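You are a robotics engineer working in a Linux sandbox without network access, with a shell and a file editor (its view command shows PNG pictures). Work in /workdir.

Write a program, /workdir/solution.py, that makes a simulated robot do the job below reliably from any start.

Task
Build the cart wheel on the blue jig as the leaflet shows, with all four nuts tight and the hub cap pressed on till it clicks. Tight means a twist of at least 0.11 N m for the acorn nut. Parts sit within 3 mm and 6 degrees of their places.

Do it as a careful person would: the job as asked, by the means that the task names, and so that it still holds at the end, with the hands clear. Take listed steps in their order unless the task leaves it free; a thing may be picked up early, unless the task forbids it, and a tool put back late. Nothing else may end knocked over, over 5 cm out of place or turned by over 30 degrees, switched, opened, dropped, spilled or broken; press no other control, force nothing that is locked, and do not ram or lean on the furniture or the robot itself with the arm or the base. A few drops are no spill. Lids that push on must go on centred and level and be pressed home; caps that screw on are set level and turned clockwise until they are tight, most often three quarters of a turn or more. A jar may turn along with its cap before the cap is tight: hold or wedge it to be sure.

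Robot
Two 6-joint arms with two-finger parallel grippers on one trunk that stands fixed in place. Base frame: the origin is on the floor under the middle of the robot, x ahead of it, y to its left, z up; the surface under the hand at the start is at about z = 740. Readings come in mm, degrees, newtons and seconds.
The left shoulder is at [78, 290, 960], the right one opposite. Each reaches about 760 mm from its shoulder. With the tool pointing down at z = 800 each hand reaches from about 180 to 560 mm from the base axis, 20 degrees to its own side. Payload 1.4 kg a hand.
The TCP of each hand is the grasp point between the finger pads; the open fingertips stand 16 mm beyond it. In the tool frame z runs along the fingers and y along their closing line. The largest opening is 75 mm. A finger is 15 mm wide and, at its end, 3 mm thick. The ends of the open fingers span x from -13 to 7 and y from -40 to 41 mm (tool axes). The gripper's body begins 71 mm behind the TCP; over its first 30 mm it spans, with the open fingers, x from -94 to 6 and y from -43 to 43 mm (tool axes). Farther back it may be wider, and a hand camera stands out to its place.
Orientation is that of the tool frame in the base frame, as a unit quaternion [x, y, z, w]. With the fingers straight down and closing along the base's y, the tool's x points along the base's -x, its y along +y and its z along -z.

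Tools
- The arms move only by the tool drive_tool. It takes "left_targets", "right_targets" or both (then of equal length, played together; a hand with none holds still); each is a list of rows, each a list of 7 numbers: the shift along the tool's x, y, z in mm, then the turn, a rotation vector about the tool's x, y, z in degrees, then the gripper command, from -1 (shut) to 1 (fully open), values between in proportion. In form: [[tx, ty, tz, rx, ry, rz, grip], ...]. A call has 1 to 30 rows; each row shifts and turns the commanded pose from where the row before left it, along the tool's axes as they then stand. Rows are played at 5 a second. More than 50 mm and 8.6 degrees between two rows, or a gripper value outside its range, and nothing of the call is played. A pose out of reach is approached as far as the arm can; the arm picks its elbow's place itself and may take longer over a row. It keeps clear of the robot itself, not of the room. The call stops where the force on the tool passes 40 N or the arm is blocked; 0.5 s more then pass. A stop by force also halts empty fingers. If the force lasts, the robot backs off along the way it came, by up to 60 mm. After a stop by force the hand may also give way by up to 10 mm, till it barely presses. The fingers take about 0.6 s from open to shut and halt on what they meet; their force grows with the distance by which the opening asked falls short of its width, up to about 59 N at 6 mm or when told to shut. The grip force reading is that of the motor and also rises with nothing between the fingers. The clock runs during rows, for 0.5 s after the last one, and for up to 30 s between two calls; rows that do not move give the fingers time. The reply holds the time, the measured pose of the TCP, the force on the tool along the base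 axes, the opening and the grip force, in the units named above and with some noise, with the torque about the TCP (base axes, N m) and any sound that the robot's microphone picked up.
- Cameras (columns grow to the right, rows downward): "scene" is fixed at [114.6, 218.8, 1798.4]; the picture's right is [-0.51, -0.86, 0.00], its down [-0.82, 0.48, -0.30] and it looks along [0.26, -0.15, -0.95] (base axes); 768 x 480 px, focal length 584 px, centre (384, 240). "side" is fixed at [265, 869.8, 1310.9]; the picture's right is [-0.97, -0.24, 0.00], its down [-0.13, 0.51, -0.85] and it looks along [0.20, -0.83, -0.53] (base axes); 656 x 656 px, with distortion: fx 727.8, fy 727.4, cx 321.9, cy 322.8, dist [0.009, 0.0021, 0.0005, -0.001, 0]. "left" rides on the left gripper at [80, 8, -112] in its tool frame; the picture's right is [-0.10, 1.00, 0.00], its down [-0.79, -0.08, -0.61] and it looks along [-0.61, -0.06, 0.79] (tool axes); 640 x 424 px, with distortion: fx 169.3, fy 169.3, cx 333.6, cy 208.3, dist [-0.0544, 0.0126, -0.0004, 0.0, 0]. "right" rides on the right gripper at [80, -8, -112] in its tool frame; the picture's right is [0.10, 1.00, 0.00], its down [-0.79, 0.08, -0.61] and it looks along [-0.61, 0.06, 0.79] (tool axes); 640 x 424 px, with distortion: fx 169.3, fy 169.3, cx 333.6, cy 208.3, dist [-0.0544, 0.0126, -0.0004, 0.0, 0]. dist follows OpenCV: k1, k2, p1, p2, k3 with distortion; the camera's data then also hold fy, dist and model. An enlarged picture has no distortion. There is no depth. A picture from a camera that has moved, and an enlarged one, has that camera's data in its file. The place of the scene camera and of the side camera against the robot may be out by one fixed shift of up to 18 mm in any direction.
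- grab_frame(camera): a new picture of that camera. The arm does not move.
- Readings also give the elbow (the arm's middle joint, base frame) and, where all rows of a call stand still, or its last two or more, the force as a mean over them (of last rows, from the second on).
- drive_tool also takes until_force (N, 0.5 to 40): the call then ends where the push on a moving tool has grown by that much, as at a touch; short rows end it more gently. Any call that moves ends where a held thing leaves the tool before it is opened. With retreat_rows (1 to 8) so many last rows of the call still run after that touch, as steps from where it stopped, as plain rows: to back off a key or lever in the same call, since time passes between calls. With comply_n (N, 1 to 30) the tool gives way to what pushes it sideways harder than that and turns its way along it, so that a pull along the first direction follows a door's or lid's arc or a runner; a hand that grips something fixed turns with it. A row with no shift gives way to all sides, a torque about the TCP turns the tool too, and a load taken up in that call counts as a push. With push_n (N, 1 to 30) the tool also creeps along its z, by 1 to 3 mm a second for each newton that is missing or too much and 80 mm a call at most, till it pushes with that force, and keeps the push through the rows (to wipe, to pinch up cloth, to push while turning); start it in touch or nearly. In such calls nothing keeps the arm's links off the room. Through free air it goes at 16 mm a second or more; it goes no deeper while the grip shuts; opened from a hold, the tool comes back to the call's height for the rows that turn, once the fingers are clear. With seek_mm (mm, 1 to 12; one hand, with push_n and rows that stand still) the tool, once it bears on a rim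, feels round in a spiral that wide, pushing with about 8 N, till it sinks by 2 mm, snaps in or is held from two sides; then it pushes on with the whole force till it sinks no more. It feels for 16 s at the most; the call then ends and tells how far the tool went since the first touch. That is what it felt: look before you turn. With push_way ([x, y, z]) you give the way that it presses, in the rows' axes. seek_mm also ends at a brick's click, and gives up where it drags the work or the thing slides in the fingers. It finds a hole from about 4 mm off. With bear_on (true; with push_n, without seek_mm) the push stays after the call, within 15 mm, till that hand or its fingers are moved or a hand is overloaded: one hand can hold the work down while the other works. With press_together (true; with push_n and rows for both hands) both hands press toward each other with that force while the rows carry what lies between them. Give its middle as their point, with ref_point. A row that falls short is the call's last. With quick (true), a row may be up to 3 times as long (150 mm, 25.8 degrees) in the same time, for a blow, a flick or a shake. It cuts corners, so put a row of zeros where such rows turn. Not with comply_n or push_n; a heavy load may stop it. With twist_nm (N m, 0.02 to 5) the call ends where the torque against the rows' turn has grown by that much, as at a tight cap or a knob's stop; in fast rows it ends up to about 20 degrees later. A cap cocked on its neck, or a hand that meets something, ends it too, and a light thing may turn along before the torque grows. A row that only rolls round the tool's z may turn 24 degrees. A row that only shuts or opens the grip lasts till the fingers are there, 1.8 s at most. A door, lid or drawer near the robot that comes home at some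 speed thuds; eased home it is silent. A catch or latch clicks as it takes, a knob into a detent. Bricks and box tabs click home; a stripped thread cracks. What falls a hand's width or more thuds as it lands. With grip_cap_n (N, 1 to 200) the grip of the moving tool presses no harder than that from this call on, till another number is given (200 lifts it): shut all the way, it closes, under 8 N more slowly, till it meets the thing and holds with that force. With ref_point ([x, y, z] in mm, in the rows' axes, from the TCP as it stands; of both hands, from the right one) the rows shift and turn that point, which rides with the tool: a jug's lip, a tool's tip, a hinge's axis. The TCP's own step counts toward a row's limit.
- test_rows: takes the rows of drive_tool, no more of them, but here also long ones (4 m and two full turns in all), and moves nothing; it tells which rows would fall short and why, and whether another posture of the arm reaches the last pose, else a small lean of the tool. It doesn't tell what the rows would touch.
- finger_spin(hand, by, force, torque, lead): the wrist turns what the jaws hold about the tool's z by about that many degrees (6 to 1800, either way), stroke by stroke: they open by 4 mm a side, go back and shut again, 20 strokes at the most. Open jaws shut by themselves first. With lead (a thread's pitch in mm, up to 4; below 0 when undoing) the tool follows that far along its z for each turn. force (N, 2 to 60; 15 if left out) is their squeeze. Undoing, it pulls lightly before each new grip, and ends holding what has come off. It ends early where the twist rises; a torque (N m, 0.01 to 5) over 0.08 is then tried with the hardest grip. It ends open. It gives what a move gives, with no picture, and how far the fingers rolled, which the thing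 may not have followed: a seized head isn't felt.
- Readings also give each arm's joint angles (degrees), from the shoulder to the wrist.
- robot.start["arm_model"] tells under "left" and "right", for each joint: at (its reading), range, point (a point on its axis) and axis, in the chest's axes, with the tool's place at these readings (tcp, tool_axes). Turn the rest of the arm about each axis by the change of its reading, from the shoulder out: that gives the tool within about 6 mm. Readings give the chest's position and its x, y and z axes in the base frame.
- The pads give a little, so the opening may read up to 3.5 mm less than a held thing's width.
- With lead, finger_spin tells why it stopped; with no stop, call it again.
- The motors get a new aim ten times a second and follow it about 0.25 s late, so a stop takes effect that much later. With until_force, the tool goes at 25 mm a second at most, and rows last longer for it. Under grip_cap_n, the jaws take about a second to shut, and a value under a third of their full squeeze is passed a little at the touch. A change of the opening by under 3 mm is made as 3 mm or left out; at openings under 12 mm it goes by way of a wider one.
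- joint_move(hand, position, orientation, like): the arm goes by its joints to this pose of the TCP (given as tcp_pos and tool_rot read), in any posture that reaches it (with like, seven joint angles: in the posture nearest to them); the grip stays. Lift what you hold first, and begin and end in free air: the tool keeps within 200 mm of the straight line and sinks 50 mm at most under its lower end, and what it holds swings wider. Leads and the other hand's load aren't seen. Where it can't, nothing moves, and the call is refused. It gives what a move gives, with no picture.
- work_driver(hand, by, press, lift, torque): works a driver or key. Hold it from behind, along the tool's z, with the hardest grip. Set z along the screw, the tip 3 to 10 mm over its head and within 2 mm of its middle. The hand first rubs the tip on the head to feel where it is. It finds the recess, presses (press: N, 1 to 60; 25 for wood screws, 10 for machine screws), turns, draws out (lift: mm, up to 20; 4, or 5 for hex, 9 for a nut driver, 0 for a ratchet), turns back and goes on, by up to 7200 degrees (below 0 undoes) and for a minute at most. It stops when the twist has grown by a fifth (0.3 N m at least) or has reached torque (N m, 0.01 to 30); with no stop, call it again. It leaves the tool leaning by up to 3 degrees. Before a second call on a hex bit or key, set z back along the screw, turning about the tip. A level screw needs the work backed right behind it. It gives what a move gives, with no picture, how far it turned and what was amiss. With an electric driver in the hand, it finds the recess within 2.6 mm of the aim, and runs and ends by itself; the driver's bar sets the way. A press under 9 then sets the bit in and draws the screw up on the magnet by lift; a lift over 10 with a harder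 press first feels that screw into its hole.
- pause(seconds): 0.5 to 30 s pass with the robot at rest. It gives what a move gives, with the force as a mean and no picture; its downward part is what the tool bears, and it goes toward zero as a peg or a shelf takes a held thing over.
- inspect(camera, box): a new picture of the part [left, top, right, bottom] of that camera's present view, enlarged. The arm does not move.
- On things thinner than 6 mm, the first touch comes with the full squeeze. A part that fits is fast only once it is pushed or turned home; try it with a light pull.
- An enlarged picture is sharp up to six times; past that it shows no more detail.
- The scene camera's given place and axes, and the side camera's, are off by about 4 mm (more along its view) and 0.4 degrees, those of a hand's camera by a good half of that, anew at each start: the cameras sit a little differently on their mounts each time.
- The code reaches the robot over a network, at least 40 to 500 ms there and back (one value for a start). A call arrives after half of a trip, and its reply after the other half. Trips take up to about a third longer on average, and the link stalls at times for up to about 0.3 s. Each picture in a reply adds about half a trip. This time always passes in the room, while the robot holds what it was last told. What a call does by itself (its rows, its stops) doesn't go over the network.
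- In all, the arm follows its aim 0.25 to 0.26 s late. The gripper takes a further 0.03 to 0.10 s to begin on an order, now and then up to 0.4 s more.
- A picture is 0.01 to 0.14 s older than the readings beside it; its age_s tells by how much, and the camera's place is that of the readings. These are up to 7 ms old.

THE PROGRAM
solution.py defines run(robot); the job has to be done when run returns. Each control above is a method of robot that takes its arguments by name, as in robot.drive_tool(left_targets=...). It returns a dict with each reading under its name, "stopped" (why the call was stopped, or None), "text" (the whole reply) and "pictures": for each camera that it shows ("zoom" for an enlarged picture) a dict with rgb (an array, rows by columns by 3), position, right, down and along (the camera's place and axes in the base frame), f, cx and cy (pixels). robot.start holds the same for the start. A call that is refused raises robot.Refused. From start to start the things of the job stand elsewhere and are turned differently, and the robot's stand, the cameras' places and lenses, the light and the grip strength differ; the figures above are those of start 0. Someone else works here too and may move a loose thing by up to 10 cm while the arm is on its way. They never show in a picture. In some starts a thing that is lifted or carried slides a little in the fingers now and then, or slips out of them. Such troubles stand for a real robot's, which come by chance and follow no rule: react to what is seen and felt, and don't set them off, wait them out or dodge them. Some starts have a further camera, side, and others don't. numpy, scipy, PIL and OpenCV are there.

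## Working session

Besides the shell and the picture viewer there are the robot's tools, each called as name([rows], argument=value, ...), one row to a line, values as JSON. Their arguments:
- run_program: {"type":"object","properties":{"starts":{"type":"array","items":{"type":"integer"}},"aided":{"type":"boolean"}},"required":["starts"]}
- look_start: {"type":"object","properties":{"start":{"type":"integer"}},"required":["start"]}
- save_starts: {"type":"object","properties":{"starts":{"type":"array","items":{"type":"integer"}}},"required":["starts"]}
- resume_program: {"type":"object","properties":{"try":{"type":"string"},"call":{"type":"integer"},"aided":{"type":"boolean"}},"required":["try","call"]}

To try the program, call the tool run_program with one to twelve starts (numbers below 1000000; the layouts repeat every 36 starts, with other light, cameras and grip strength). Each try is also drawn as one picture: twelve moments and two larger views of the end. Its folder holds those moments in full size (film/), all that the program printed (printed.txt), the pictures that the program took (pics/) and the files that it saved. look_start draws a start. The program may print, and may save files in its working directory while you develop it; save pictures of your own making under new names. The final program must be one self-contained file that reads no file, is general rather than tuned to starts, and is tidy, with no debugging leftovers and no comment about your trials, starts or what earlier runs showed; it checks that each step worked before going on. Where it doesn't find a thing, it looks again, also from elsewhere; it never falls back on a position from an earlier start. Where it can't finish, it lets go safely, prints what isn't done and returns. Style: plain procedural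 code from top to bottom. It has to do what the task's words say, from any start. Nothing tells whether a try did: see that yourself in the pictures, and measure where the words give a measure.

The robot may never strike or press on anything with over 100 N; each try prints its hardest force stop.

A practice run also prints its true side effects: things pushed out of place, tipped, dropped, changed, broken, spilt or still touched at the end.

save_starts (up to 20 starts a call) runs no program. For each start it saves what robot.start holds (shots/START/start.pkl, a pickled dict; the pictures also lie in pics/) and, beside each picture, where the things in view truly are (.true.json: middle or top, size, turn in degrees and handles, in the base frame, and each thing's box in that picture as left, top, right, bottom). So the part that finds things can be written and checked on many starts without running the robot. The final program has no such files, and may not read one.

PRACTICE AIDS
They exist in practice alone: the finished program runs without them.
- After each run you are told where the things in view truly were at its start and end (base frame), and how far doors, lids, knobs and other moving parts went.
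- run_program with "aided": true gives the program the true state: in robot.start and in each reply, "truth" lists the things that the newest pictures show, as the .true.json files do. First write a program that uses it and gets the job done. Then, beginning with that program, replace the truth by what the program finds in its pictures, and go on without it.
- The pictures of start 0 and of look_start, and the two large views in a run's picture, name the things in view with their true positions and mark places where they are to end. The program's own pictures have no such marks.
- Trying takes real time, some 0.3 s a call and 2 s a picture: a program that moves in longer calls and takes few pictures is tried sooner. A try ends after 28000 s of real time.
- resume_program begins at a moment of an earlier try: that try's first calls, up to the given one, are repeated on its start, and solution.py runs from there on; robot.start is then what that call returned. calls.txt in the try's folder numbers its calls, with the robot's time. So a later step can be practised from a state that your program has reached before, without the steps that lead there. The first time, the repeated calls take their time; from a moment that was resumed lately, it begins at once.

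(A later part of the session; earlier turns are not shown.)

```bash
cd /workdir; cat src/p5_setup.py src/p6_survey.py
```

```text
# ---------------------------------------------------------------- getting to know the arms

def wake(robot):
    world.update(robot=robot, jig=None, loose=[], built=[], heard=[], rail=None)
    for hand in SIDE:
        picture, tool = robot.start['pictures'][hand], read_tool(robot.start, hand)
        q, mount = solve_joints(hand, tool), inv(tool) @ camera_frame(picture)
        arms[hand] = {'q': q, 'aim': q, 'side': np.zeros(6), 'play': np.zeros(6), 'opening': 75.0, 'held': None,
                      'lead': np.array([-FRICTION, FRICTION]), 'errors': np.zeros(len(ERROR_SIZES)),
                      'patch': np.eye(4), 'sightings': [], 'mount': mount,
                      'lens': {'f': picture['f'], 'k': picture.get('dist', (0, 0)),
                               'centre': np.array([picture['cx'], picture['cy']]),
                               'size': np.array(picture['rgb'].shape[1::-1])}}
    take_readings(robot.start)


def heading(hand, point):
    """The direction from the arm's foot to the point."""
    return np.arctan2(point[1] - 300 * SIDE[hand], point[0] - 60) / RAD


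def within_reach(hand, point, yaw, tilt):
    """A hand pose at the point, leaning by tilt or as much more as it takes to get there."""
    poses = [pose(pointing(yaw, t), point) for t in np.arange(tilt, 56, 3)]
    return next((p for p in poses if joint_room(hand, p) > 4), poses[-1])


def raised(hand, target):
    """The target, raised until the hand and what it holds pass over all that stands on the table."""
    held = arms[hand]['held']
    lowest = apply(target, hand_points(hand, 0))[:, 2].min()
    if held:
        lowest = min(lowest, (target @ held['pose'])[2, 3])
    return shift(z=max(TABLE + 105 - lowest, 0)) @ target


def travel(hand, target, opening=None):
    """Up, over and down to the target; the other hand makes room first."""
    gap = hand_pose(OTHER[hand])[:3, 3] - target[:3, 3]
    if -gap[1] * SIDE[hand] < 165 and norm(gap[:2]) < 330:
        park(OTHER[hand])
    arms[hand]['patch'] = np.eye(4)
    stops = [hand_pose(hand)]
    for stop in (raised(hand, stops[0]), raised(hand, target), target):
        if norm(untwist(inv(stops[-1]) @ stop)) > 4:
            stops.append(stop)
    move(hand, *(stops[1:] or [target]), opening=opening)


def park(hand):
    travel(hand, pose(pointing(0, 8), (330, 380 * SIDE[hand], TABLE + 190)))


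def blue_patch(view):
    """The outline of the largest blue area."""
    tone = tones(cv2.GaussianBlur(view['rgb'], (0, 0), 1.2)) - wood_tone(view)
    mask = cv2.morphologyEx((tone[..., 2] - tone[..., 1] > 0.66).astype('u1'), cv2.MORPH_OPEN, np.ones((3, 3)))
    contours = cv2.findContours(mask, cv2.RETR_EXTERNAL, cv2.CHAIN_APPROX_SIMPLE)[0]
    hulls = [cv2.convexHull(contour) for contour in contours]
    areas = [cv2.contourArea(on_plane(view, hull[:, 0], TABLE + 10)[:, :2].astype('f4')) for hull in hulls]
    fitting = [(cv2.contourArea(hull), i) for i, hull in enumerate(hulls) if 0.4 < areas[i] / 170 ** 2 < 2.2]
    return hulls[max(fitting)[1]] if fitting else None


def onto_blue(view, hull):
    """Corrects the view's pose until the jig's plate lies on the blue area."""
    rim = apply(world['jig']['pose'], np.vstack([np.linspace(a, b, 7)[1:-1] for a, b in loop(PLATE - [0, 0, 3])]))
    start, spread, step = view['pose'], np.array([15, 15, 10, 3, 3, 4]), np.zeros(6)

    def distances(six):
        spots = pixels(view, apply(inv(start @ twist(six) @ view['mount']), rim))
        return np.array([cv2.pointPolygonTest(hull, (float(u), float(v)), True) for u, v in spots]) / 3
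    for _ in range(12):
        miss = distances(step)
        rows = np.array([(distances(step + 0.1 * e) - miss) / 0.1 for e in np.eye(6)]).T
        weight = 1 / np.sqrt(1 + miss ** 2)
        step -= np.linalg.solve(rows.T @ (rows * weight[:, None]) + np.diag(spread ** -2.0),
                                rows.T @ (weight * miss) + step / spread ** 2)
    view['pose'] = start @ twist(step)


def find_jig():
    for hand, x, y in itertools.product(SIDE, (380, 440), (120, 0, 240)):
        spot = (x, y * SIDE[hand], TABLE + 230)
        travel(hand, within_reach(hand, spot, 0, 18))
        view = picture_of(hand, [110, 20, 530, 298])
        hull = blue_patch(view)
        if hull is not None:
            middle, sides, turn = cv2.minAreaRect(on_plane(view, hull[:, 0], TABLE + 7)[:, :2].astype('f4'))
            if 130 < min(sides) and max(sides) < 230:
                world['jig'] = thing_of('jig', pose(rz(wrap(turn, 90)), (*middle, TABLE)))
                return
    raise Trouble('the blue jig was not found')


def record(view):
    """Keeps the view's measured pose for the arm's error model."""
    arm = arms[view['hand']]
    arm['sightings'].append((arm['q'].copy(), arm['play'].copy(), inv(world['jig']['pose']) @ view['pose']))
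    fit_errors(view['hand'])


def measure_fingers(hand):
    """Finds where the camera truly sits against the fingers."""
    arm = arms[hand]
    for turn in (0, 15, -15, 30):
        move(hand, within_reach(hand, (360, (480 - 2 * abs(turn)) * SIDE[hand], TABLE + 140), turn, 5))
        view = look(hand, apply(hand_pose(hand), (-5, 0, 5)), 130)
        fingers = {'kind': 'fingers', 'holder': None, 'pose': view['pose'], 'shape': finger_shape(arm['width'])}
        for reach, step, blur in ((7, 0.7, 3.0), (2, 0.25, 2.0)):
            shifts = grid(*((way, reach, step) for way in np.eye(3)))
            fingers['pose'] = best_shift([view], [fingers], shifts, blur=blur)[0] @ fingers['pose']
        fit([view], [fingers], [(fingers, [3, 3, 3, 0.15, 0.15, 0.15])])
        dbg('fingers', hand, fingers['match'], untwist(inv(view['pose']) @ fingers['pose']))  #D
        if fingers['match'] > 0.85:
            arm['mount'] = inv(fingers['pose']) @ eye_of(view)
            return
    raise Trouble(f'the {hand} camera could not measure its fingers')


def align(view, things, point, reach, screens=()):
    """Shifts the view's pose square to its ray, so that the things' edges roughly meet the picture's."""
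    step = max(2.5 * apply(inv(eye_of(view)), point)[2] / view['f'], reach / 14)
    step_by, _ = best_shift([view], things, across_grid(view, point, reach, step), screens, 2.5)
    view['pose'] = inv(step_by) @ view['pose']


def calibrate(hand):
    """Measures the hand's true pose against the jig in a round of postures."""
    jig, s, arm = world['jig'], SIDE[hand], arms[hand]
    postures = [(-130, 70, 200, 0, 18), (-90, 40, 140, -35, 28), (-50, 20, 130, 30, 35), (-170, -20, 130, 25, 15),
                (-190, 110, 120, -20, 10), (-130, 230, 160, -40, 15), (-70, 330, 170, -35, 20),
                (0, 220, 140, -15, 35), (-70, 60, 125, 5, 25)]
    for x, y, z, yaw, tilt in postures:
        spot = jig['pose'][:3, 3] + [x, y * s, z]
        travel(hand, within_reach(hand, spot, heading(hand, spot) + yaw * s, tilt))
        view = look(hand, apply(jig['pose'], (0, 0, 20)), 420 if len(arm['sightings']) < 2 else 300)
        if view is None:
            continue
        guess = view['pose']
        for by_colour in ((True,) if len(arm['sightings']) < 2 else (False, True)):
            view['pose'] = guess
            hull = blue_patch(view) if by_colour else None
            if hull is not None:
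                onto_blue(view, hull)
            align(view, [jig], jig['pose'][:3, 3], 9)
            fit([view], [jig], [(view, [8, 8, 8, 3, 3, 3])], reaches=(16, 10, 6, 3, 2, 2))
            dbg('cal', hand, by_colour, jig['match'], jig['count'], untwist(inv(guess) @ view['pose']))  #D
            if jig['match'] > 0.65 and jig['count'] > 120:
                record(view)
                break
    if len(arm['sightings']) < 5:
        raise Trouble(f'the {hand} camera could not measure the jig')


def get_ready():
    for hand in SIDE:
        park(hand)
        measure_fingers(hand)
    find_jig()
    for hand in SIDE:
        calibrate(hand)
        if hand == 'left':
            foot = twist(arms[hand]['errors'][:6] * [1, 1, 0, 0, 0, 1])
            world['jig']['pose'] = inv(foot) @ world['jig']['pose']
            arms[hand]['errors'][[0, 1, 5]] = 0
            fit_errors(hand)
        park(hand)


# ---------------------------------------------------------------- finding the parts

# how many there are, their colour, the height of their face, their radii, their turn of symmetry
Kind = namedtuple('Kind', 'count colour face inner outer symmetry')
KINDS = {
    'tyre': Kind(1, 'dark', 40, 68, 100, 0),
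    'red rim half': Kind(1, 'red', 30, 0, 66, 90),
    'white rim half': Kind(1, 'white', 10, 20, 68, 90),
    'cap': Kind(1, 'dark', 20, 0, 20, 0),
    'seal': Kind(1, 'orange', 7, 7, 16, 0),
    'lower bearing': Kind(1, 'metal', 10, 6, 16, 0),
    'upper bearing': Kind(1, 'metal', 10, 6, 16, 0),
    'spacer': Kind(1, 'yellow', 16, 0, 10, 0),
    'washer': Kind(4, 'yellow', 2, 0, 9, 0),
    'nut': Kind(4, 'metal', 12, 0, 7, 60),
    'bolt': Kind(4, 'metal', 10, 0, 7, 60),
    'fallen spacer': Kind(0, 'yellow', 12, 0, 14, 180),
    'fallen nut': Kind(0, 'metal', 9, 0, 11, 360),
    'fallen bolt': Kind(0, 'metal', 7, 0, 11, 360),
}
LOOKOUTS = [(410, 230, 5), (410, 420, 5), (410, 50, 8), (540, 380, 22), (540, 170, 22), (330, 330, 0), (330, 110, 0),
            (480, 520, 15), (520, 20, 25)]
CELL = 2.0
RIDGE = 17.0    # height of the narrow rail that the washers lie on


def tones(rgb):
    """Brightness, redness and blueness, all as logarithms."""
    r, g, b = np.moveaxis(np.log(rgb.astype('f4') + 10), -1, 0)
    return np.stack([(r + g + b) / 3, r - g, b - g], -1)


def colour_share(tone, colour):
    """How much tones, taken against that of the wood, are of the colour (0 to 1)."""
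    def above(value, level, width):
        return np.clip((value - level) / width + 0.5, 0, 1)
    light, red, blue = np.moveaxis(tone, -1, 0)
    grey = above(blue - red, 0.3, 0.2)
    return {'dark': grey * above(-light, 0.35, 0.3),
            'white': grey * above(light, 0.1, 0.2),
            'metal': np.maximum(grey, above(-light, 0.8, 0.3)),
            'red': above(red, 0.25, 0.2) * above(blue, 0.1, 0.2),
            'orange': above(red, 0.15, 0.12) * above(-blue, 0.05, 0.15),
            'yellow': above(-blue, 0.2, 0.16),
            'wood': above(-abs(blue), -0.22, 0.1) * above(-abs(red), -0.14, 0.08)}[colour]


def wood_tone(view):
    tone = tones(view['rgb'][::4, ::4]).reshape(-1, 3)
    warm = (tone[:, 1] > 0.08) & (tone[:, 1] < 0.45) & (tone[:, 2] < -0.15)
    return np.median(tone[warm] if warm.sum() > 200 else tone, axis=0)


def silhouette_mask(view, things):
    """The parts of the picture that these things, the fingers and the palm cover."""
    mask = np.zeros(view['rgb'].shape[:2], 'u1')
    bodies = [apply(view['pose'], p) for part in FINGER for p in both_fingers(part, view['width'])]
    bodies.append(apply(view['pose'], PALM * [1, 1, 0] + [0, 0, -71]))
    for thing in things:
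        if thing['kind'] == 'jig':
            bodies.append(apply(thing['pose'], np.vstack([PLATE, corners(4, 172, 0.0), corners(4, 80, 60.0)])))
        for x, y, inner, outer, low, high in thing['shape']['tubes']:
            rims = [corners(16, 2 * r, z) + [x, y, 0] for r in (max(inner - 2.5, 0), outer + 2.5) for z in (low, high)]
            bodies += [np.vstack(pair) for pair in loop(apply(body_of(thing), np.stack(rims, 1)))]
    for body in bodies:
        seen = apply(inv(eye_of(view)), body)
        if seen[:, 2].min() > 10:
            cv2.fillConvexPoly(mask, cv2.convexHull(pixels(view, seen).astype('i4')), 1)
    return cv2.dilate(mask, np.ones((3, 3)))


def table_map(view, known):
    """The picture as a map of the table: the cells' places, their tones against the wood, and which are in view."""
    eye, cells = eye_of(view), np.arange(-380, 380, CELL)
    ground = np.stack(np.meshgrid(cells + eye[0, 3] + 80, cells + eye[1, 3], [TABLE + 10], indexing='ij'), -1)[:, :, 0]
    spots = pixels(view, apply(inv(eye), ground))
    tone = sample(tones(cv2.GaussianBlur(view['rgb'], (0, 0), 0.7)), spots) - wood_tone(view)
    wood = (colour_share(tone, 'wood') > 0.5) & (tone[..., 0] > -0.55) & in_picture(view, spots)
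    wood = cv2.morphologyEx(wood.astype('u1'), cv2.MORPH_OPEN, np.ones((7, 7)))
    _, labels, stats, _ = cv2.connectedComponentsWithStats(wood)
    table = np.zeros(wood.shape, 'u1')
    if len(stats) > 1:
        largest = labels == 1 + stats[1:, cv2.CC_STAT_AREA].argmax()
        cv2.fillConvexPoly(table, cv2.convexHull(cv2.findNonZero(largest.astype('u1'))), 1)
    return ground, tone, table * (sample(silhouette_mask(view, known), spots) == 0).astype('f4')


def on_ray(view, point, height):
    """Where the ray from the view's eye to the point is at that height over the table."""
    eye = eye_of(view)[:3, 3]
    return eye + (point - eye) * (eye[2] - TABLE - height) / (eye[2] - point[2])


def find_rail():
    """The row in which the washers lie, as a frame with its y along the row."""
    row = [thing['pose'][:3, 3] for thing in world['loose'] if thing['kind'] == 'washer']
    rails = [pose(rz(wrap(np.arctan2(a[0] - b[0], b[1] - a[1]) / RAD, 180)), a)
             for a, b in itertools.combinations(row, 2)]
    world['rail'] = min(rails, key=lambda rail: np.minimum(abs(apply(inv(rail), row)[:, 0]), 10).sum(), default=None)


def by_rail(point, distance):
    return world['rail'] is None or (abs(apply(inv(world['rail']), point)[:2]) < [distance, 150]).all()


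def standing_at(view, spot, kind):
    """Where a part stands whose face the view shows in line with the spot."""
    face = KINDS[kind].face
    foot = RIDGE if kind == 'washer' and by_rail(on_ray(view, spot, RIDGE + face), 12) else 0
    return on_ray(view, spot, foot + face) - [0, 0, face]


def candidates(view, kind, known):
    """Places on the table where the picture has the kind's colour in about its size, best first."""
    _, colour, face, inner, outer, _ = KINDS[kind]
    ground, tone, open_ground = table_map(view, known)
    radius = np.hypot(*np.meshgrid(*[np.arange(-int(outer / CELL) - 14, int(outer / CELL) + 15) * CELL] * 2))
    body, around = (radius >= inner) & (radius <= outer), (radius >= outer + 9) & (radius <= outer + 22)

    def mean(values, area, least):
        kernel = (area / area.sum()).astype('f4')
        return (cv2.filter2D((values * open_ground).astype('f4'), -1, kernel)
                / np.maximum(cv2.filter2D(open_ground, -1, kernel), least))
    share = colour_share(tone, colour)
    if colour == 'metal':
        usual = cv2.medianBlur(np.clip(128 + 64 * tone, 0, 255).astype('u1'), 2 * int(outer) + 1) / 64 - 2
        share = np.clip(norm((tone - usual) * [1, 2, 2], axis=-1) / 0.3 - 0.3, 0, 1)
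    score = mean(share, body, 0.9) - 1.5 * mean(share, around, 0.5)
    score *= mean(colour_share(tone, 'wood'), around, 0.3) > 0.55
    score *= (norm(ground - ground.mean((0, 1)), axis=-1) < 260) & (ground[..., 0] > 270) & (abs(ground[..., 1]) < 630)
    peaks = (score > (0.2 if outer < 12 else 0.35)) & (score == cv2.dilate(score, np.ones((11, 11))))
    best = sorted(np.argwhere(peaks), key=lambda at: -score[at[0], at[1]])[:9]
    return [standing_at(view, ground[i, j], kind) + [0, 0, face] for i, j in best]


def locate(views, thing, reach, screens=(), turn=None, rise=6):
    """Corrects the pose of an upright thing, which lies within reach, rise and turn of where it is thought to be."""
    size, symmetry = KINDS[thing['kind']].outer, KINDS[thing['kind']].symmetry
    turn = symmetry / 2 if turn is None else turn
    start, eye = thing['pose'], eye_of(views[0])
    ray = unit(start[:3, 3] - eye[:3, 3])
    depth = apply(inv(eye), start[:3, 3])[2]
    step, far = max(2.2 * depth / views[0]['f'], reach / 28), np.hypot(reach, rise)
    shifts = across_grid(views[0], start[:3, 3], far, step)[:, None] + grid((ray, far, step * depth / (size + 5)))
    slack = min(step * depth / (size + 5) / 2, far)
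    shifts = shifts[(norm(shifts[..., :2], axis=-1) < reach + slack) & (abs(shifts[..., 2]) < rise + slack)]
    trials = []
    for yaw in np.arange(-turn, turn + 0.1, 4 if size > 50 else 10) if symmetry else [0]:
        thing['pose'] = start @ pose(rz(yaw))
        step_by, score = best_shift(views, [thing], shifts, screens)
        trials.append((score, step_by @ thing['pose']))
    thing['pose'] = max(trials, key=lambda trial: trial[0])[1]
    spread = [3, 3, rise / 2, 0.7, 0.7, 6 if symmetry else 0]
    fit(views, [thing], [(thing, spread)], screens, reaches=(7, 4, 3, 3, 2, 2))
    return thing['match']


def identify(hand, spot, like, wanted):
    """The part that best explains a picture of the spot, of those that look somewhat like that kind; and by how much.
    The wanted kind may also lie on its side."""
    like = KINDS[like]
    view, trials = look(hand, spot, 3.4 * like.outer + 30), [{'kind': None, 'match': 0}]
    for kind, own in KINDS.items():
        similar = own.colour == like.colour or {own.colour, like.colour} == {'orange', 'yellow'}
        if view and similar and 0.35 < own.outer / like.outer < 2.8 and (own.count or upright(kind) == wanted):
            foot = standing_at(view, spot, kind)
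            thing = thing_of(kind, shift(*foot))
            locate([view], thing, 8 + own.outer / 5, everything(), rise=8)
            trials.append({**thing, 'pose': stood(thing, foot[2])})
    dbg('identify', spot, [(t['kind'], round(t['match'], 2), t['count']) for t in trials[1:]])  #D
    best = max(trials, key=lambda thing: thing['match'])
    return best, best['match'] - max((thing['match'] for thing in trials if thing['kind'] != best['kind']), default=0)


def everything():
    return [world['jig'], *world['built'], *world['loose']]


def upright(kind):
    return FALLEN.get(kind, kind)


def missing():
    have = [upright(thing['kind']) for thing in everything() + [arm['held'] for arm in arms.values() if arm['held']]]
    return [kind for kind in KINDS if have.count(kind) < KINDS[kind].count]


def is_new(spot):
    return all(norm(spot[:2] - thing['pose'][:2, 3]) > 14 for thing in world['loose'])


def stood(thing, level):
    """The pose of a thing that has been measured, set upright on that level."""
    return pose(rz(yaw_of(thing['pose'])), (*thing['pose'][:2, 3], level))


def note(thing):
    if upright(thing['kind']) in missing() and is_new(thing['pose'][:3, 3]):
        world['loose'].append(thing)


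def forget(thing):
    for things in ('loose', 'built'):
        world[things] = [other for other in world[things] if other is not thing]


def scan(hand, checked, wanted):
    """Adds the missing parts that the hand's camera sees from where it is. Doubtful ones get a closer look."""
    view, tried, doubts = picture_of(hand, [90, 0, 550, 305]), [], []
    for kind, (_, colour, _, _, outer, _) in KINDS.items():
        for spot in candidates(view, kind, everything()) if kind in missing() else []:
            untried = all(norm(spot[:2] - at) > 14 or was != (colour, outer) for at, was in tried)
            if kind in missing() and is_new(spot) and untried:
                tried.append((spot[:2], (colour, outer)))
                thing, margin = identify(hand, spot, kind, wanted)
                if thing['match'] > (0.62 if outer < 50 else 0.5) and margin > 0.1:
                    note(thing)
                elif thing['match'] > 0.38:
                    doubts.append((thing['match'], spot, kind))
    for _, spot, kind in sorted(doubts, key=lambda doubt: -doubt[0]):
        above = np.array([spot[0] - 10, spot[1], TABLE + 95])
        target = within_reach(hand, above, heading(hand, above), 18)
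        if kind in missing() and is_new(spot) and merit(hand, target, 75, everything()) > -30:
            if sum(norm(spot[:2] - at) < 14 for at in checked) < 2:
                checked.append(spot[:2])
                travel(hand, target, 75)
                thing, _ = identify(hand, spot, kind, wanted)
                if thing['match'] > 0.55:
                    note(thing)


def survey(near=None, wanted=None):
    """Looks over the table from one lookout after the other, until nothing wanted is missing."""
    spots = [(hand, np.array([x, y * SIDE[hand], TABLE + 225]), tilt) for x, y, tilt in LOOKOUTS for hand in SIDE]
    if near is not None:
        spots.sort(key=lambda spot: norm(spot[1][:2] - near[:2]))
    checked = []
    for hand, spot, tilt in spots:
        if not any(kind == wanted or wanted is None for kind in missing()):
            return
        travel(hand, within_reach(hand, spot, 0, tilt), 75)
        scan(hand, checked, wanted)
```

```bash
cd /workdir; cat src/p7_pick.py; cat src/dbg.py dev/steps.py dev/pics.py
```

```text
# ---------------------------------------------------------------- taking a part

# width between the pads, distance of their middle from the axis, height of the fingers' lowest corner, squeeze,
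# and by how much the opening may read less than the width
Grip = namedtuple('Grip', 'width aside height squeeze slack', defaults=[4.5])
GRIPS = {
    'bolt': Grip(8, 0, 8.5, 200),
    'lower bearing': Grip(28, 0, 5.2, 200),
    'spacer': Grip(18.6, 0, 14, 200),
    'red rim half': Grip(33, 0, 37, 200),
    'upper bearing': Grip(33, 0, 6, 200),
    'tyre': Grip(41.5, 83, 20, 200),
    'white rim half': Grip(9.8, 58.6, 4.7, 200),
    'washer': Grip(19, 0, 1.1, 20),
    'nut': Grip(14.1, 0, 5, 200),
    'seal': Grip(32, 0, 2.8, 40),
    'cap': Grip(40.6, 0, 13, 30),
    'fallen spacer': Grip(28, 0, 3, 200, 14),
    'fallen nut': Grip(22.6, 0, 2.5, 200, 13),
    'fallen bolt': Grip(22.2, 0, 1.8, 200, 18.5),
}
# The white half is pinched aslant, so that the outer finger bears on both its flange and the foot of its wall.
SLANTS = {'white rim half': 34}
WEIGHTS = {'tyre': 3.5, 'red rim half': 1.8, 'white rim half': 1.4}
DIP = 2.1       # how much lower the fingers take a washer that overhangs the rail's ridge
YAWS = np.arange(-100, 101, 5)


def grasp_at(kind, place, yaw, tilt, side, above=0, spare=0):
    """The hand's pose at that height over its hold on a part, with the fingers open by spare more than its width."""
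    aside, height = GRIPS[kind].aside, GRIPS[kind].height
    slant = SLANTS.get(kind, 0)
    corner = [-0.8 if kind == 'washer' else -3, side * (aside + above * np.tan(slant * RAD)),
              height + above + spare / 2 * np.sin(slant * RAD)]
    return pose(rz(yaw) @ rx(-side * slant) @ pointing(0, tilt), place[:3, 3] + rz(yaw) @ corner) @ shift(*-CORNER)


def merit(hand, target, opening, things):
    """How well a hand pose suits: 0 at best, under -10 where it cannot be used."""
    q = joints_for(hand, target)
    room = min((q - LOWEST).min(), (HIGHEST - q).min())
    if room < 1:
        return -99.0
    points = apply(target, hand_points(hand, opening))
    high = points[:, 2] > points[:, 2].min() + 22
    tips, body = clearance(points[~high], things), clearance(points[high], things)
    across = -(SIDE[hand] * (points[:, 1] - world['jig']['pose'][1, 3])).min()
    camera = (target @ arms[hand]['mount'])[:3, 3]
    trunk = max(camera[0] - 195, camera[2] - 920, abs(camera[1]) - 380)
    return (1.2 * min(room - 9, 0) + 0.1 * min(room - 25, 0) + 0.2 * min(q[2] - 55, 0) + 0.05 * min(q[2] - 68, 0)
            + 0.5 * min(tips - 5, 0) + 8 * min(tips - 0.5, 0) + min(body - 12, 0) + 0.15 * min(110 - across, 0)
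            + 2 * min(trunk, 0) - 0.03 * abs(q[4] - 90) - 0.01 * abs(q[5]))


def covered(hand, target, thing, things):
    """The share of a thing that the others hide from the hand's camera."""
    points = apply(thing['pose'], np.vstack([corners(4, KINDS[thing['kind']].outer, z) for z in (2, 12)]))
    eye, unseen = (target @ arms[hand]['mount'])[:3, 3], np.zeros(len(points), bool)
    for other in things:
        if norm(other['pose'][:3, 3] - points[0]) < 160:
            back = inv(body_of(other))
            unseen |= hidden(apply(back, points), apply(back, eye), other['shape'], 1)
    return unseen.mean()


def best_swing(merits):
    """Worth, first yaw and last yaw of the best clockwise swing by a whole number of a nut's flats."""
    return max((merits[first:first + n + 1].min() + n / 4, YAWS[first + n], YAWS[first])
               for n in (12, 24) for first in range(len(YAWS) - n))


def on_ridge(thing):
    return thing['kind'] == 'washer' and world['rail'] is not None and abs(thing['pose'][2, 3] - TABLE - RIDGE) < 5


def grasp_yaws(thing):
    """The yaws at which a part can be gripped, and what each costs: a nut by its flats, a washer across the ridge."""
    if thing['kind'] == 'nut':
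        return {wrap(yaw_of(thing['pose']) + 30, 60) + turn: 0 for turn in (-60, 0, 60)}
    if on_ridge(thing):
        across = yaw_of(world['rail'])
        return {across + side * turn: (70 - turn) ** 2 / 200 for side in (1, -1) for turn in range(40, 71, 5)}
    return dict.fromkeys(YAWS, 0)


def best_grasp(thing, things, like=None):
    """Worth, hand, yaw, tilt and side of the grasp that suits best both where the part lies and at its seat."""
    kind, place = thing['kind'], thing['pose']
    seat = shift(z=SEATS[kind].release) @ thing['seat']
    width, aside, symmetry = GRIPS[kind].width, GRIPS[kind].aside, KINDS[kind].symmetry
    around = [other for other in things if other is not thing]
    costs = grasp_yaws(thing)
    yaws = np.array(list(costs))
    ways = list(itertools.product(SIDE, range(0 if kind in SLANTS else 12, 55, 6), (1, -1) if aside else (0,)))
    if like:
        yaws = yaws[abs(yaws - like[1]) <= max(15, abs(yaws - like[1]).min())]
        ways = [way for way in ways if way[0] == like[0] and abs(way[1] - like[2]) < 7 and way[2] == like[3]]
    best = (-np.inf,)
    for hand, tilt, side in ways:
        grasps = [grasp_at(kind, place, yaw, tilt, side, 0, 14) for yaw in yaws]
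        here = np.array([merit(hand, grasp, width + 14, around) for grasp in grasps])
        if here.max() + 6 * (kind == 'nut') < best[0]:
            continue
        here -= [8 * covered(hand, grasp, thing, around) if worth > -45 else 0 for grasp, worth in zip(grasps, here)]
        releases = [grasp_at(kind, seat, yaw, tilt, side, 0, 10) for yaw in YAWS]
        there = np.array([merit(hand, release, width + 10, assembly()) for release in releases])
        for yaw, score in zip(yaws, here):
            fitting = abs(wrap(YAWS - yaw_of(seat) - yaw + yaw_of(place), symmetry or 5)) < 2.6
            score += there[fitting].max() if kind != 'nut' else best_swing(there)[0]
            best = max(best, (score - 0.05 * tilt - costs[yaw], hand, yaw, tilt, side))
    dbg('grasp', kind, best)  #D
    return best


def fallen_grasp(thing, things, like=None):
    """The same for a fallen part. A hand that leans far over towards the part's foot can stand it up at once."""
    kind, place = thing['kind'], thing['pose']
    around, best = [other for other in things if other is not thing], (-np.inf,)
    for hand, turn, tilt in itertools.product(SIDE, (0, 90, 180, 270), range(12, 55, 6)):
        yaw = wrap(yaw_of(place) + turn)
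        if not like or (hand == like[0] and abs(wrap(yaw - like[1])) < 50):
            grasp = grasp_at(kind, place, yaw, tilt, 0, 0, 14)
            worth = merit(hand, grasp, GRIPS[kind].width + 14, around) - 8 * covered(hand, grasp, thing, around)
            best = max(best, (worth - 0.05 * tilt - 12 * (turn > 0 or tilt < 45), hand, yaw, tilt, 0))
    dbg('grasp', kind, best)  #D
    return best


def choose_grasp(thing, like=None):
    worth, *grasp = (fallen_grasp if thing['kind'] in FALLEN else best_grasp)(thing, everything(), like)
    if worth < -45:
        raise Trouble(f"no hand can take the {thing['kind']}")
    return grasp


def assembly():
    """The jig and the parts on it that can still be seen."""
    inside = ('lower bearing', 'spacer') if any(thing['kind'] == 'upper bearing' for thing in world['built']) else ()
    return [world['jig'], *(thing for thing in world['built'] if thing['kind'] not in inside)]


def find_again(hand, thing, reach, rise, turn=None):
    """Measures a loose part against the hand. What it stands on is known, which corrects the hand's height."""
    kind = KINDS[thing['kind']]
    view = look(hand, apply(thing['pose'], (0, 0, kind.face * 0.6)), 2.4 * kind.outer + 2 * reach + 22)
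    trial = dict(thing)
    if not view or locate([view], trial, reach, [t for t in everything() if t is not thing], turn, rise) < 0.45:
        dbg('find_again failed', trial.get('match'))  #D
        return False
    dbg('find_again', thing['kind'], trial['match'], trial['count'], untwist(inv(thing['pose']) @ trial['pose']))  #D
    thing['pose'] = stood(trial, thing['pose'][2, 3])
    arms[hand]['patch'] = shift(z=thing['pose'][2, 3] - trial['pose'][2, 3]) @ arms[hand]['patch']
    return True


def play_in_hand(thing, size=1.0):
    """The ways in which a held part can lie otherwise than thought: along the pads, and turned about its axis."""
    kind, back = thing['kind'], thing['pose'][:3, :3].T
    loose = 1.5 if GRIPS[kind].aside else 0.15
    ways = block_diag(back * [1.5, loose, 1.5], back * [2 * loose, 3, 2 * loose])
    return size * np.c_[ways, [0, 0, 0, 0, 0, 4 if KINDS[kind].symmetry else 0]]


def measure_held(views, part, screens=()):
    """Measures a held part: where it was, and failing that farther round and turned between the pads."""
    start, place = part['pose'], place_of(part, views)
    axes = (place @ inv(start))[:3, [0, 2]].T
    pivot = shift(*CORNER * [0, 0, 0.7])
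    turns = [(0, tilt, 0) for tilt in (0, 4, -4, 8, -8, 14, -14, 22, -22)]
    if GRIPS[part['kind']].aside:
        spins = (0, 3, -3, 6, -6) if KINDS[part['kind']].symmetry else (0,)
        turns = list(itertools.product(np.arange(-6, 7, 2), (0, 3, -3), spins))
    best, match = start, 0.37
    for reach, turns in ((2.4, [(0, 0, 0)]), (9, turns)):
        shifts, trials = grid(*((way, reach, reach / (6 if reach < 3 else 13)) for way in axes)), []
        for roll, tilt, spin in turns:
            part['pose'] = pivot @ pose(rx(roll) @ ry(tilt)) @ inv(pivot) @ start @ pose(rz(spin))
            step_by, score = best_shift(views, [part], shifts, screens)
            grip = start @ inv(place) @ step_by @ place_of(part, views)
            trials.append((score - norm((roll, tilt, spin)) / 400, grip))
        part['pose'] = max(trials, key=lambda trial: trial[0])[1]
        fit(views, [part], [(part, play_in_hand(part))], screens, reaches=(6, 4, 3, 2, 2))
        if part['match'] > match + 0.08:
            best, match = part['pose'], part['match']
        if match > 0.75:
            break
    part.update(pose=best, match=match)
    return best is not start


def measure_built(views, part, screens):
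    """Measures a part that has been set in, and rests anywhere on the way to its seat."""
    kind, start = part['kind'], part['pose']
    reach = SEATS[kind].entry / 2 + 2
    shifts = grid(((1, 0, 0), 0.8, 0.8), ((0, 1, 0), 0.8, 0.8), ((0, 0, 1), reach, 0.6)) + [0, 0, reach - 2]
    part['pose'] = part['seat'] @ pose(rz(yaw_of(start) - yaw_of(part['seat'])))
    part['pose'] = best_shift(views, [part], shifts, screens)[0] @ part['pose']
    fit(views, [part], [(part, [1, 1, 1.5, 2, 2, 4 if KINDS[kind].symmetry else 0])], screens, reaches=(6, 4, 3, 2, 2))
    if part['match'] < 0.4:
        part['pose'] = start
    return part['match'] > 0.4


def close_on(hand, kind, target):
    """Shuts the fingers. Where they stand aslant, the hand sinks meanwhile, so that the lower one stays low."""
    width, squeeze = GRIPS[kind].width, GRIPS[kind].squeeze
    if kind in SLANTS:
        path = line_to(hand, hand_pose(hand), shift(z=-3) @ target, 2)
        follow(hand, path, np.linspace(arms[hand]['opening'], width + 4, len(path)), free=False)
    set_fingers(hand, 0, 5, grip_cap_n=squeeze)


def land_astride(hand, thing, way):
    """Sets the fingertips down on what a flat part lies on, on both sides of its middle; False if that fails."""
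    for beyond in (4, 5, 6, 6, 6):
        target = grasp_at(thing['kind'], thing['pose'], *way)
        corner = apply(target, CORNER)
        start = shift(*-3 * shoulder_way(hand, corner)[0]) @ target
        if miss_of(hand, start, CORNER)[2] > 1.5:
            move(hand, start, pace=3, free=False)
        settle(hand, start, CORNER, (1, 1, 1.5, 2, 2, 3))
        sink(hand, corner, beyond - miss_of(hand, target, CORNER)[2])
        if not find_again(hand, thing, 3, 3):
            return False
        miss = miss_of(hand, grasp_at(thing['kind'], thing['pose'], *way), CORNER)[:3] @ rz(way[0])
        dbg('   landed', miss)  #D
        if abs(miss[0]) < 2.2 and abs(miss[1]) < 2.5 and miss[2] > -0.8:
            return True
    return False


def holds(hand, kind):
    return -GRIPS[kind].slack < arms[hand]['width'] - GRIPS[kind].width < 3


def hold(hand, part, grip):
    forget(part)
    part.update(hand=hand, holder=hand, pose=grip)
    arms[hand]['held'] = part


def take(part):
    """Picks a loose part up; False if it is not where it was seen, or the fingers have missed it."""
    kind = part['kind']
    width, aside, height = GRIPS[kind][:3]
    hand, *way = choose_grasp(part)
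    arm, top = arms[hand], max(tube[5] for tube in part['shape']['tubes'])
    doubt = 20 if kind == 'washer' else 15
    travel(hand, grasp_at(kind, part['pose'], *way, top - height + 35), min(width + 30, 75))
    if not find_again(hand, part, doubt, doubt + 1, 8 if KINDS[kind].outer > 50 else None):
        return False
    _, *way = choose_grasp(part, (hand, *way))
    flat, dip = kind == 'washer' and not on_ridge(part), DIP * on_ridge(part)
    spare = 8 if flat else 16
    for above, reach, allowed in ((top - height + 8, 5, 2.5), (4 - 2 * dip, 2.5, 1.2)):
        target = grasp_at(kind, part['pose'], *way, above, spare)
        move(hand, target, pace=10, opening=width + spare)
        settle(hand, target, CORNER, (allowed, allowed, 2, 2, 2, 2), 3)
        if not find_again(hand, part, reach, reach, 5) and kind not in FALLEN:
            return False
    if not flat:
        settle(hand, grasp_at(kind, part['pose'], *way, -dip, spare), CORNER, (1.2, 1.2, 0.7, 1.5, 1.5, 1.5))
    elif not land_astride(hand, part, way):
        return False
    target, before = grasp_at(kind, part['pose'], *way), hand_pose(hand)
    dbg('at grasp', miss_of(hand, target, CORNER)[:3] @ rz(way[0]))  #D
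    close_on(hand, kind, target)
    dbg('closed', arm['width'], miss_of(hand, target, CORNER)[:3] @ rz(way[0]), arm['force'])  #D
    if not holds(hand, kind) or norm(miss_of(hand, before, CORNER)[:3]) > 8:
        relax(hand, width + spare)
        move(hand, grasp_at(kind, part['pose'], *way, top - height + 20), pace=8)
        return False
    grip = inv(target if aside else before) @ part['pose']
    grip[1, 3] = (inv(target) @ part['pose'])[1, 3]
    part['home'] = inv(arm['patch']) @ part['pose']
    hold(hand, part, grip)
    move(hand, shift(z=25) @ hand_pose(hand), pace=8)
    view = look(hand, place_of(part)[:3, 3], 2.4 * KINDS[kind].outer + 30)
    seen = view and measure_held([view], part)
    dbg('in hand', arm['width'], part['match'], part['count'], untwist(inv(grip) @ part['pose']), arm['force'])  #D
    if aside and not seen:
        raise Trouble(f'the {kind} hangs askew in the fingers')
    return True


def open_hand(part):
    """Opens the fingers and draws the hand up, along the fingers where they stand aslant."""
    hand, place = part['holder'], place_of(part)
    away = unit((hand_pose(hand)[:3, 3] - place[:3, 3]) * [1, 1, 0]) * np.tan(SLANTS.get(part['kind'], 0) * RAD)
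    part.update(holder=None, grip=part['pose'], pose=place)
    arms[hand]['held'] = None
    set_fingers(hand, GRIPS[part['kind']].width + 12)
    move(hand, shift(*35 * away[:2], 35) @ hand_pose(hand), pace=8)


def bare_table(hand):
    """Places in the hand's easy reach that its camera shows bare, and what lack of room costs at each."""
    travel(hand, within_reach(hand, (380, 300 * SIDE[hand], TABLE + 225), 0, 5))
    ground, tone, open_ground = table_map(picture_of(hand, [90, 0, 550, 305]), everything())
    bare = (open_ground > 0) & (colour_share(tone, 'wood') > 0.5)
    room = cv2.distanceTransform(bare.astype('u1'), cv2.DIST_L2, 3) * CELL
    spots = ground[::8, ::8][room[::8, ::8] > 24] * [1, 1, 0] + [0, 0, TABLE]
    rounds = [(thing['pose'][:2, 3], KINDS[thing['kind']].outer if thing['kind'] in KINDS else 130)
              for thing in everything()]
    return [(spot, max(40 - min(norm(spot[:2] - middle) - radius for middle, radius in rounds), 0))
            for spot in spots if 335 < spot[0] < 520 and 140 < spot[1] * SIDE[hand] < 505]


def ways_to_rest(part, spot):
    """Poses in which a held part can be left at the spot, and what each costs.

    A fallen part is stood up, or else laid down where and how the next grasp can do that.
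    """
    kind, hand = part['kind'], part['holder']
    ahead = heading(hand, spot)
    if kind not in FALLEN:
        return [(pose(rz(ahead), spot), 0)]
    ways = [(pose(rz(ahead + turn) @ ry(-lean), spot + [0, 0, lean / 8]) @ inv(part['shape']['frame']), lean / 3)
            for turn in range(-90, 91, 15) for lean in (0, 6, 12)]
    for turn in range(-165, 181, 15):
        home = pose(rz(ahead + turn), spot)
        later = merit(hand, grasp_at(kind, home, ahead + turn, 48, 0, 0, 14), GRIPS[kind].width + 14, everything())
        ways.append((home, 20 - max(later, -15) + abs(turn) / 20))
    return ways


def find_new_home(part):
    """Chooses a free place on the open table for a held part; a washer is laid there with the hand leaning little."""
    hand = part['holder']
    spots, things = bare_table(hand), everything()
    if spots and part['kind'] == 'washer':
        part['pose'] = inv(grasp_at('washer', np.eye(4), 0, 36, 0))
    else:
        foot = (60, 300 * SIDE[hand])
        spots = sorted(spots, key=lambda spot: spot[1] + abs(norm(spot[0][:2] - foot) - 390) / 12)[:30]
    homes = [(merit(hand, over(part, home, 0), GRIPS[part['kind']].width + 14, things) - cost - crowding, home)
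             for spot, crowding in spots for home, cost in ways_to_rest(part, spot)]
    part['home'] = max(homes, key=lambda home: home[0], default=(0, part['home']))[1]
    dbg('ASIDE', untwist(part['home'] @ part['shape']['frame']), len(spots), max([h[0] for h in homes], default=0), joints_for(hand, over(part, part['home'], 0)))  #D


def put_back(part):
    """Sets a held part down where it was taken, but a washer or a fallen part on the open table."""
    hand = part['holder']
    arms[hand]['patch'] = np.eye(4)
    with suppress(Slip):
        if part['kind'] in ('washer', *FALLEN):
            find_new_home(part)
        home = part['home']
        if norm(offset(part, home)[:2]) > 15:
            travel(hand, over(part, home, 20))
        move(hand, over(part, home, 3), pace=5)
        touch_down(hand, home[:3, 3], offset(part, home)[2])
    open_hand(part)

# ---------------------------------------------------------------- DEV
import pickle, time, os, copy
np.set_printoptions(precision=2, suppress=True, linewidth=200)
DEV = dict(calls=0, pics=0, fits=0, t=0, log=open('log.txt', 'a', buffering=1), t0=time.time())
def dbg(*a):
    print(f"[{DEV['calls']}|{DEV['t']:.0f}s]", *[f'{x:.2f}' if isinstance(x, (float, np.floating)) else x for x in a], file=DEV['log'])
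class Abort(Exception): pass
class Spy:
    def __init__(s, r): s.r = r; s.start = r.start; s.Refused = r.Refused
    def __getattr__(s, name):
        def call(**kw):
            if DEV['t'] > DEV.get('limit', 1e9): DEV['limit'] = 1e9; raise Abort()
            out = getattr(s.r, name)(**kw); DEV['calls'] += 1; DEV['t'] = out.get('time', DEV['t'])
            if name in ('inspect', 'grab_frame'): DEV['pics'] += 1
            else:
                DEV['reply'] = out
                for l in out['text'].split('\n'):
                    if not l.startswith(('stops so far', 'time', 'left_', 'right_', 'chest', 'left joints', 'right joints')): dbg('   >>', l[:300])
            if 'truth' in out: DEV['truth'] = out['truth']
            return out
        return call
_picture_of, _fit = picture_of, fit
def picture_of(hand, box):
    v = _picture_of(hand, box); v['n'] = DEV['pics']; v['call'] = DEV['calls']; return v
def lite(x):
    if isinstance(x, dict) and 'rgb' in x: return {k: copy.deepcopy(v) for k, v in x.items() if k not in ('rgb', 'slopes', 'fingers')}
    return {k: copy.deepcopy(v) for k, v in x.items() if k != 'shape'}
def keep(tag, views, things=(), **more):
    with open('views.pkl', 'ab') as f:
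        pickle.dump(dict(tag=tag, views=[lite(v) for v in views if v], things=[lite(t) for t in things], mounts={h: arms[h]['mount'] for h in arms}, **more), f)
def fit(views, things, free, screens=(), **kw):
    allt = [*things, *screens]; items = [*views, *allt]
    pre = [lite(x) for x in items]
    _fit(views, things, free, screens, **kw)
    DEV['fits'] += 1
    keep('fit', views, allt, n=len(things), pre=pre, free=[([x is i for x in items].index(True), s) for i, s in free], kw=kw, call=DEV['calls'], id=DEV['fits'])
def checkpoint(name):
    w = {k: v for k, v in world.items() if k != 'robot'}
    pickle.dump((w, arms, DEV['calls']), open(f'state_{name}.pkl', 'wb')); dbg('CHECKPOINT', name, f"real {time.time()-DEV['t0']:.0f} cpu {time.process_time():.0f}")
def restore(robot, path):
    w, a, DEV['calls'] = pickle.load(open(path, 'rb')); world.update(w, robot=robot, heard=[]); arms.update(a)
    for t in [world['jig'], *world['loose'], *world['built'], *[x['held'] for x in arms.values() if x['held']]]: t['shape'] = SHAPES[t['kind']]
    world.setdefault('rail',None)
    for t in world['built']:
        if 'seat' in t: t['shape']=BUILT_SHAPES.get(t['kind'],t['shape'])
_send=send
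def send(hand,aims,opening=None,**o):
    a=arms[hand]; q0,aim0,lead=a['q'].copy(),a['aim'].copy(),a['lead'].copy()
    try: _send(hand,aims,opening,**o)
    finally:
        import inspect as _i
        with open('sends.pkl','ab') as f: pickle.dump(dict(call=DEV['calls'],hand=hand,by=[x.function for x in _i.stack(0)[1:4]],q0=q0,aim0=aim0,aims=np.array(aims),q=a['q'].copy(),aim=a['aim'].copy(),side=a['side'].copy(),lead=lead,burden=burden(hand),force=a['force'].copy(),held=a['held'] and a['held']['kind']),f)
_enter=enter
def enter(part):
    if DROPS and part['kind']=='washer' and len(world['built'])==12 and not DEV.get('dropped') and int(world['jig']['pose'][0,3]*1000)%2:
        DEV['dropped']=1; h=part['holder']
        move(h,shift(*(world['jig']['pose'][:3,:3]@[-12,28,0]))@hand_pose(h),pace=6); dbg('DROP')
        set_fingers(h,30); raise Slip('dropped on purpose')
    _enter(part)
DROPS=0
def run(robot):
    if FROM: restore(Spy(robot),f'/workdir/runs/{FROM}.pkl')
    else:
        wake(Spy(robot)); get_ready(); checkpoint('cal')
        survey(); dbg('missing',missing(),[(t['kind'][:3],*t['pose'][:2,3].round()) for t in world['loose']]); find_rail(); checkpoint('s'); fetch_washers(); dbg('washers',[t['pose'][:3,3].round() for t in world['loose'] if t['kind']=='washer']); checkpoint('0')
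    try:
        for i in range(len(world['built']),UPTO):
            DEV['limit']=DEV['t']+(750 if LEAFLET[i][0]=='nut' else 550) if DEV['t'] else 1e9
            dbg('STEP',i,LEAFLET[i]);build_in(*LEAFLET[i]);checkpoint(str(i+1))
    except (Trouble,Abort) as e:
        DEV['limit']=1e9
        dbg('TROUBLE',e); print('TROUBLE',i,repr(e)); checkpoint('trouble')
        for h in SIDE: world['robot'].grab_frame(camera=h)
    clear_away()
# pics.py run call call ... : the pictures taken at (or first after) those calls
exec(open('dev/off.py').read())
run='runs/'+sys.argv[1];R=records(run,'fit');ims=[]
for c in map(int,sys.argv[2:]):
    rs=[r for r in R if r['call']>=c];r=[x for x in rs if x['call']==rs[0]['call']][-1]
    V,T=revive(r)
    for v in V: ims.append(draw(v,[] if os.environ.get('RAW') else T[:r['n']],V,T[r['n']:],gamma=float(os.environ.get('G',1)))[::-1,::-1].copy());cv2.putText(ims[-1],f"{r['call']} {v['hand']}",(3,16),0,.55,(0,255,255),1)
sheet(ims,'v/a.png',int(os.environ.get('C',3)),int(os.environ.get('W',480)))
```

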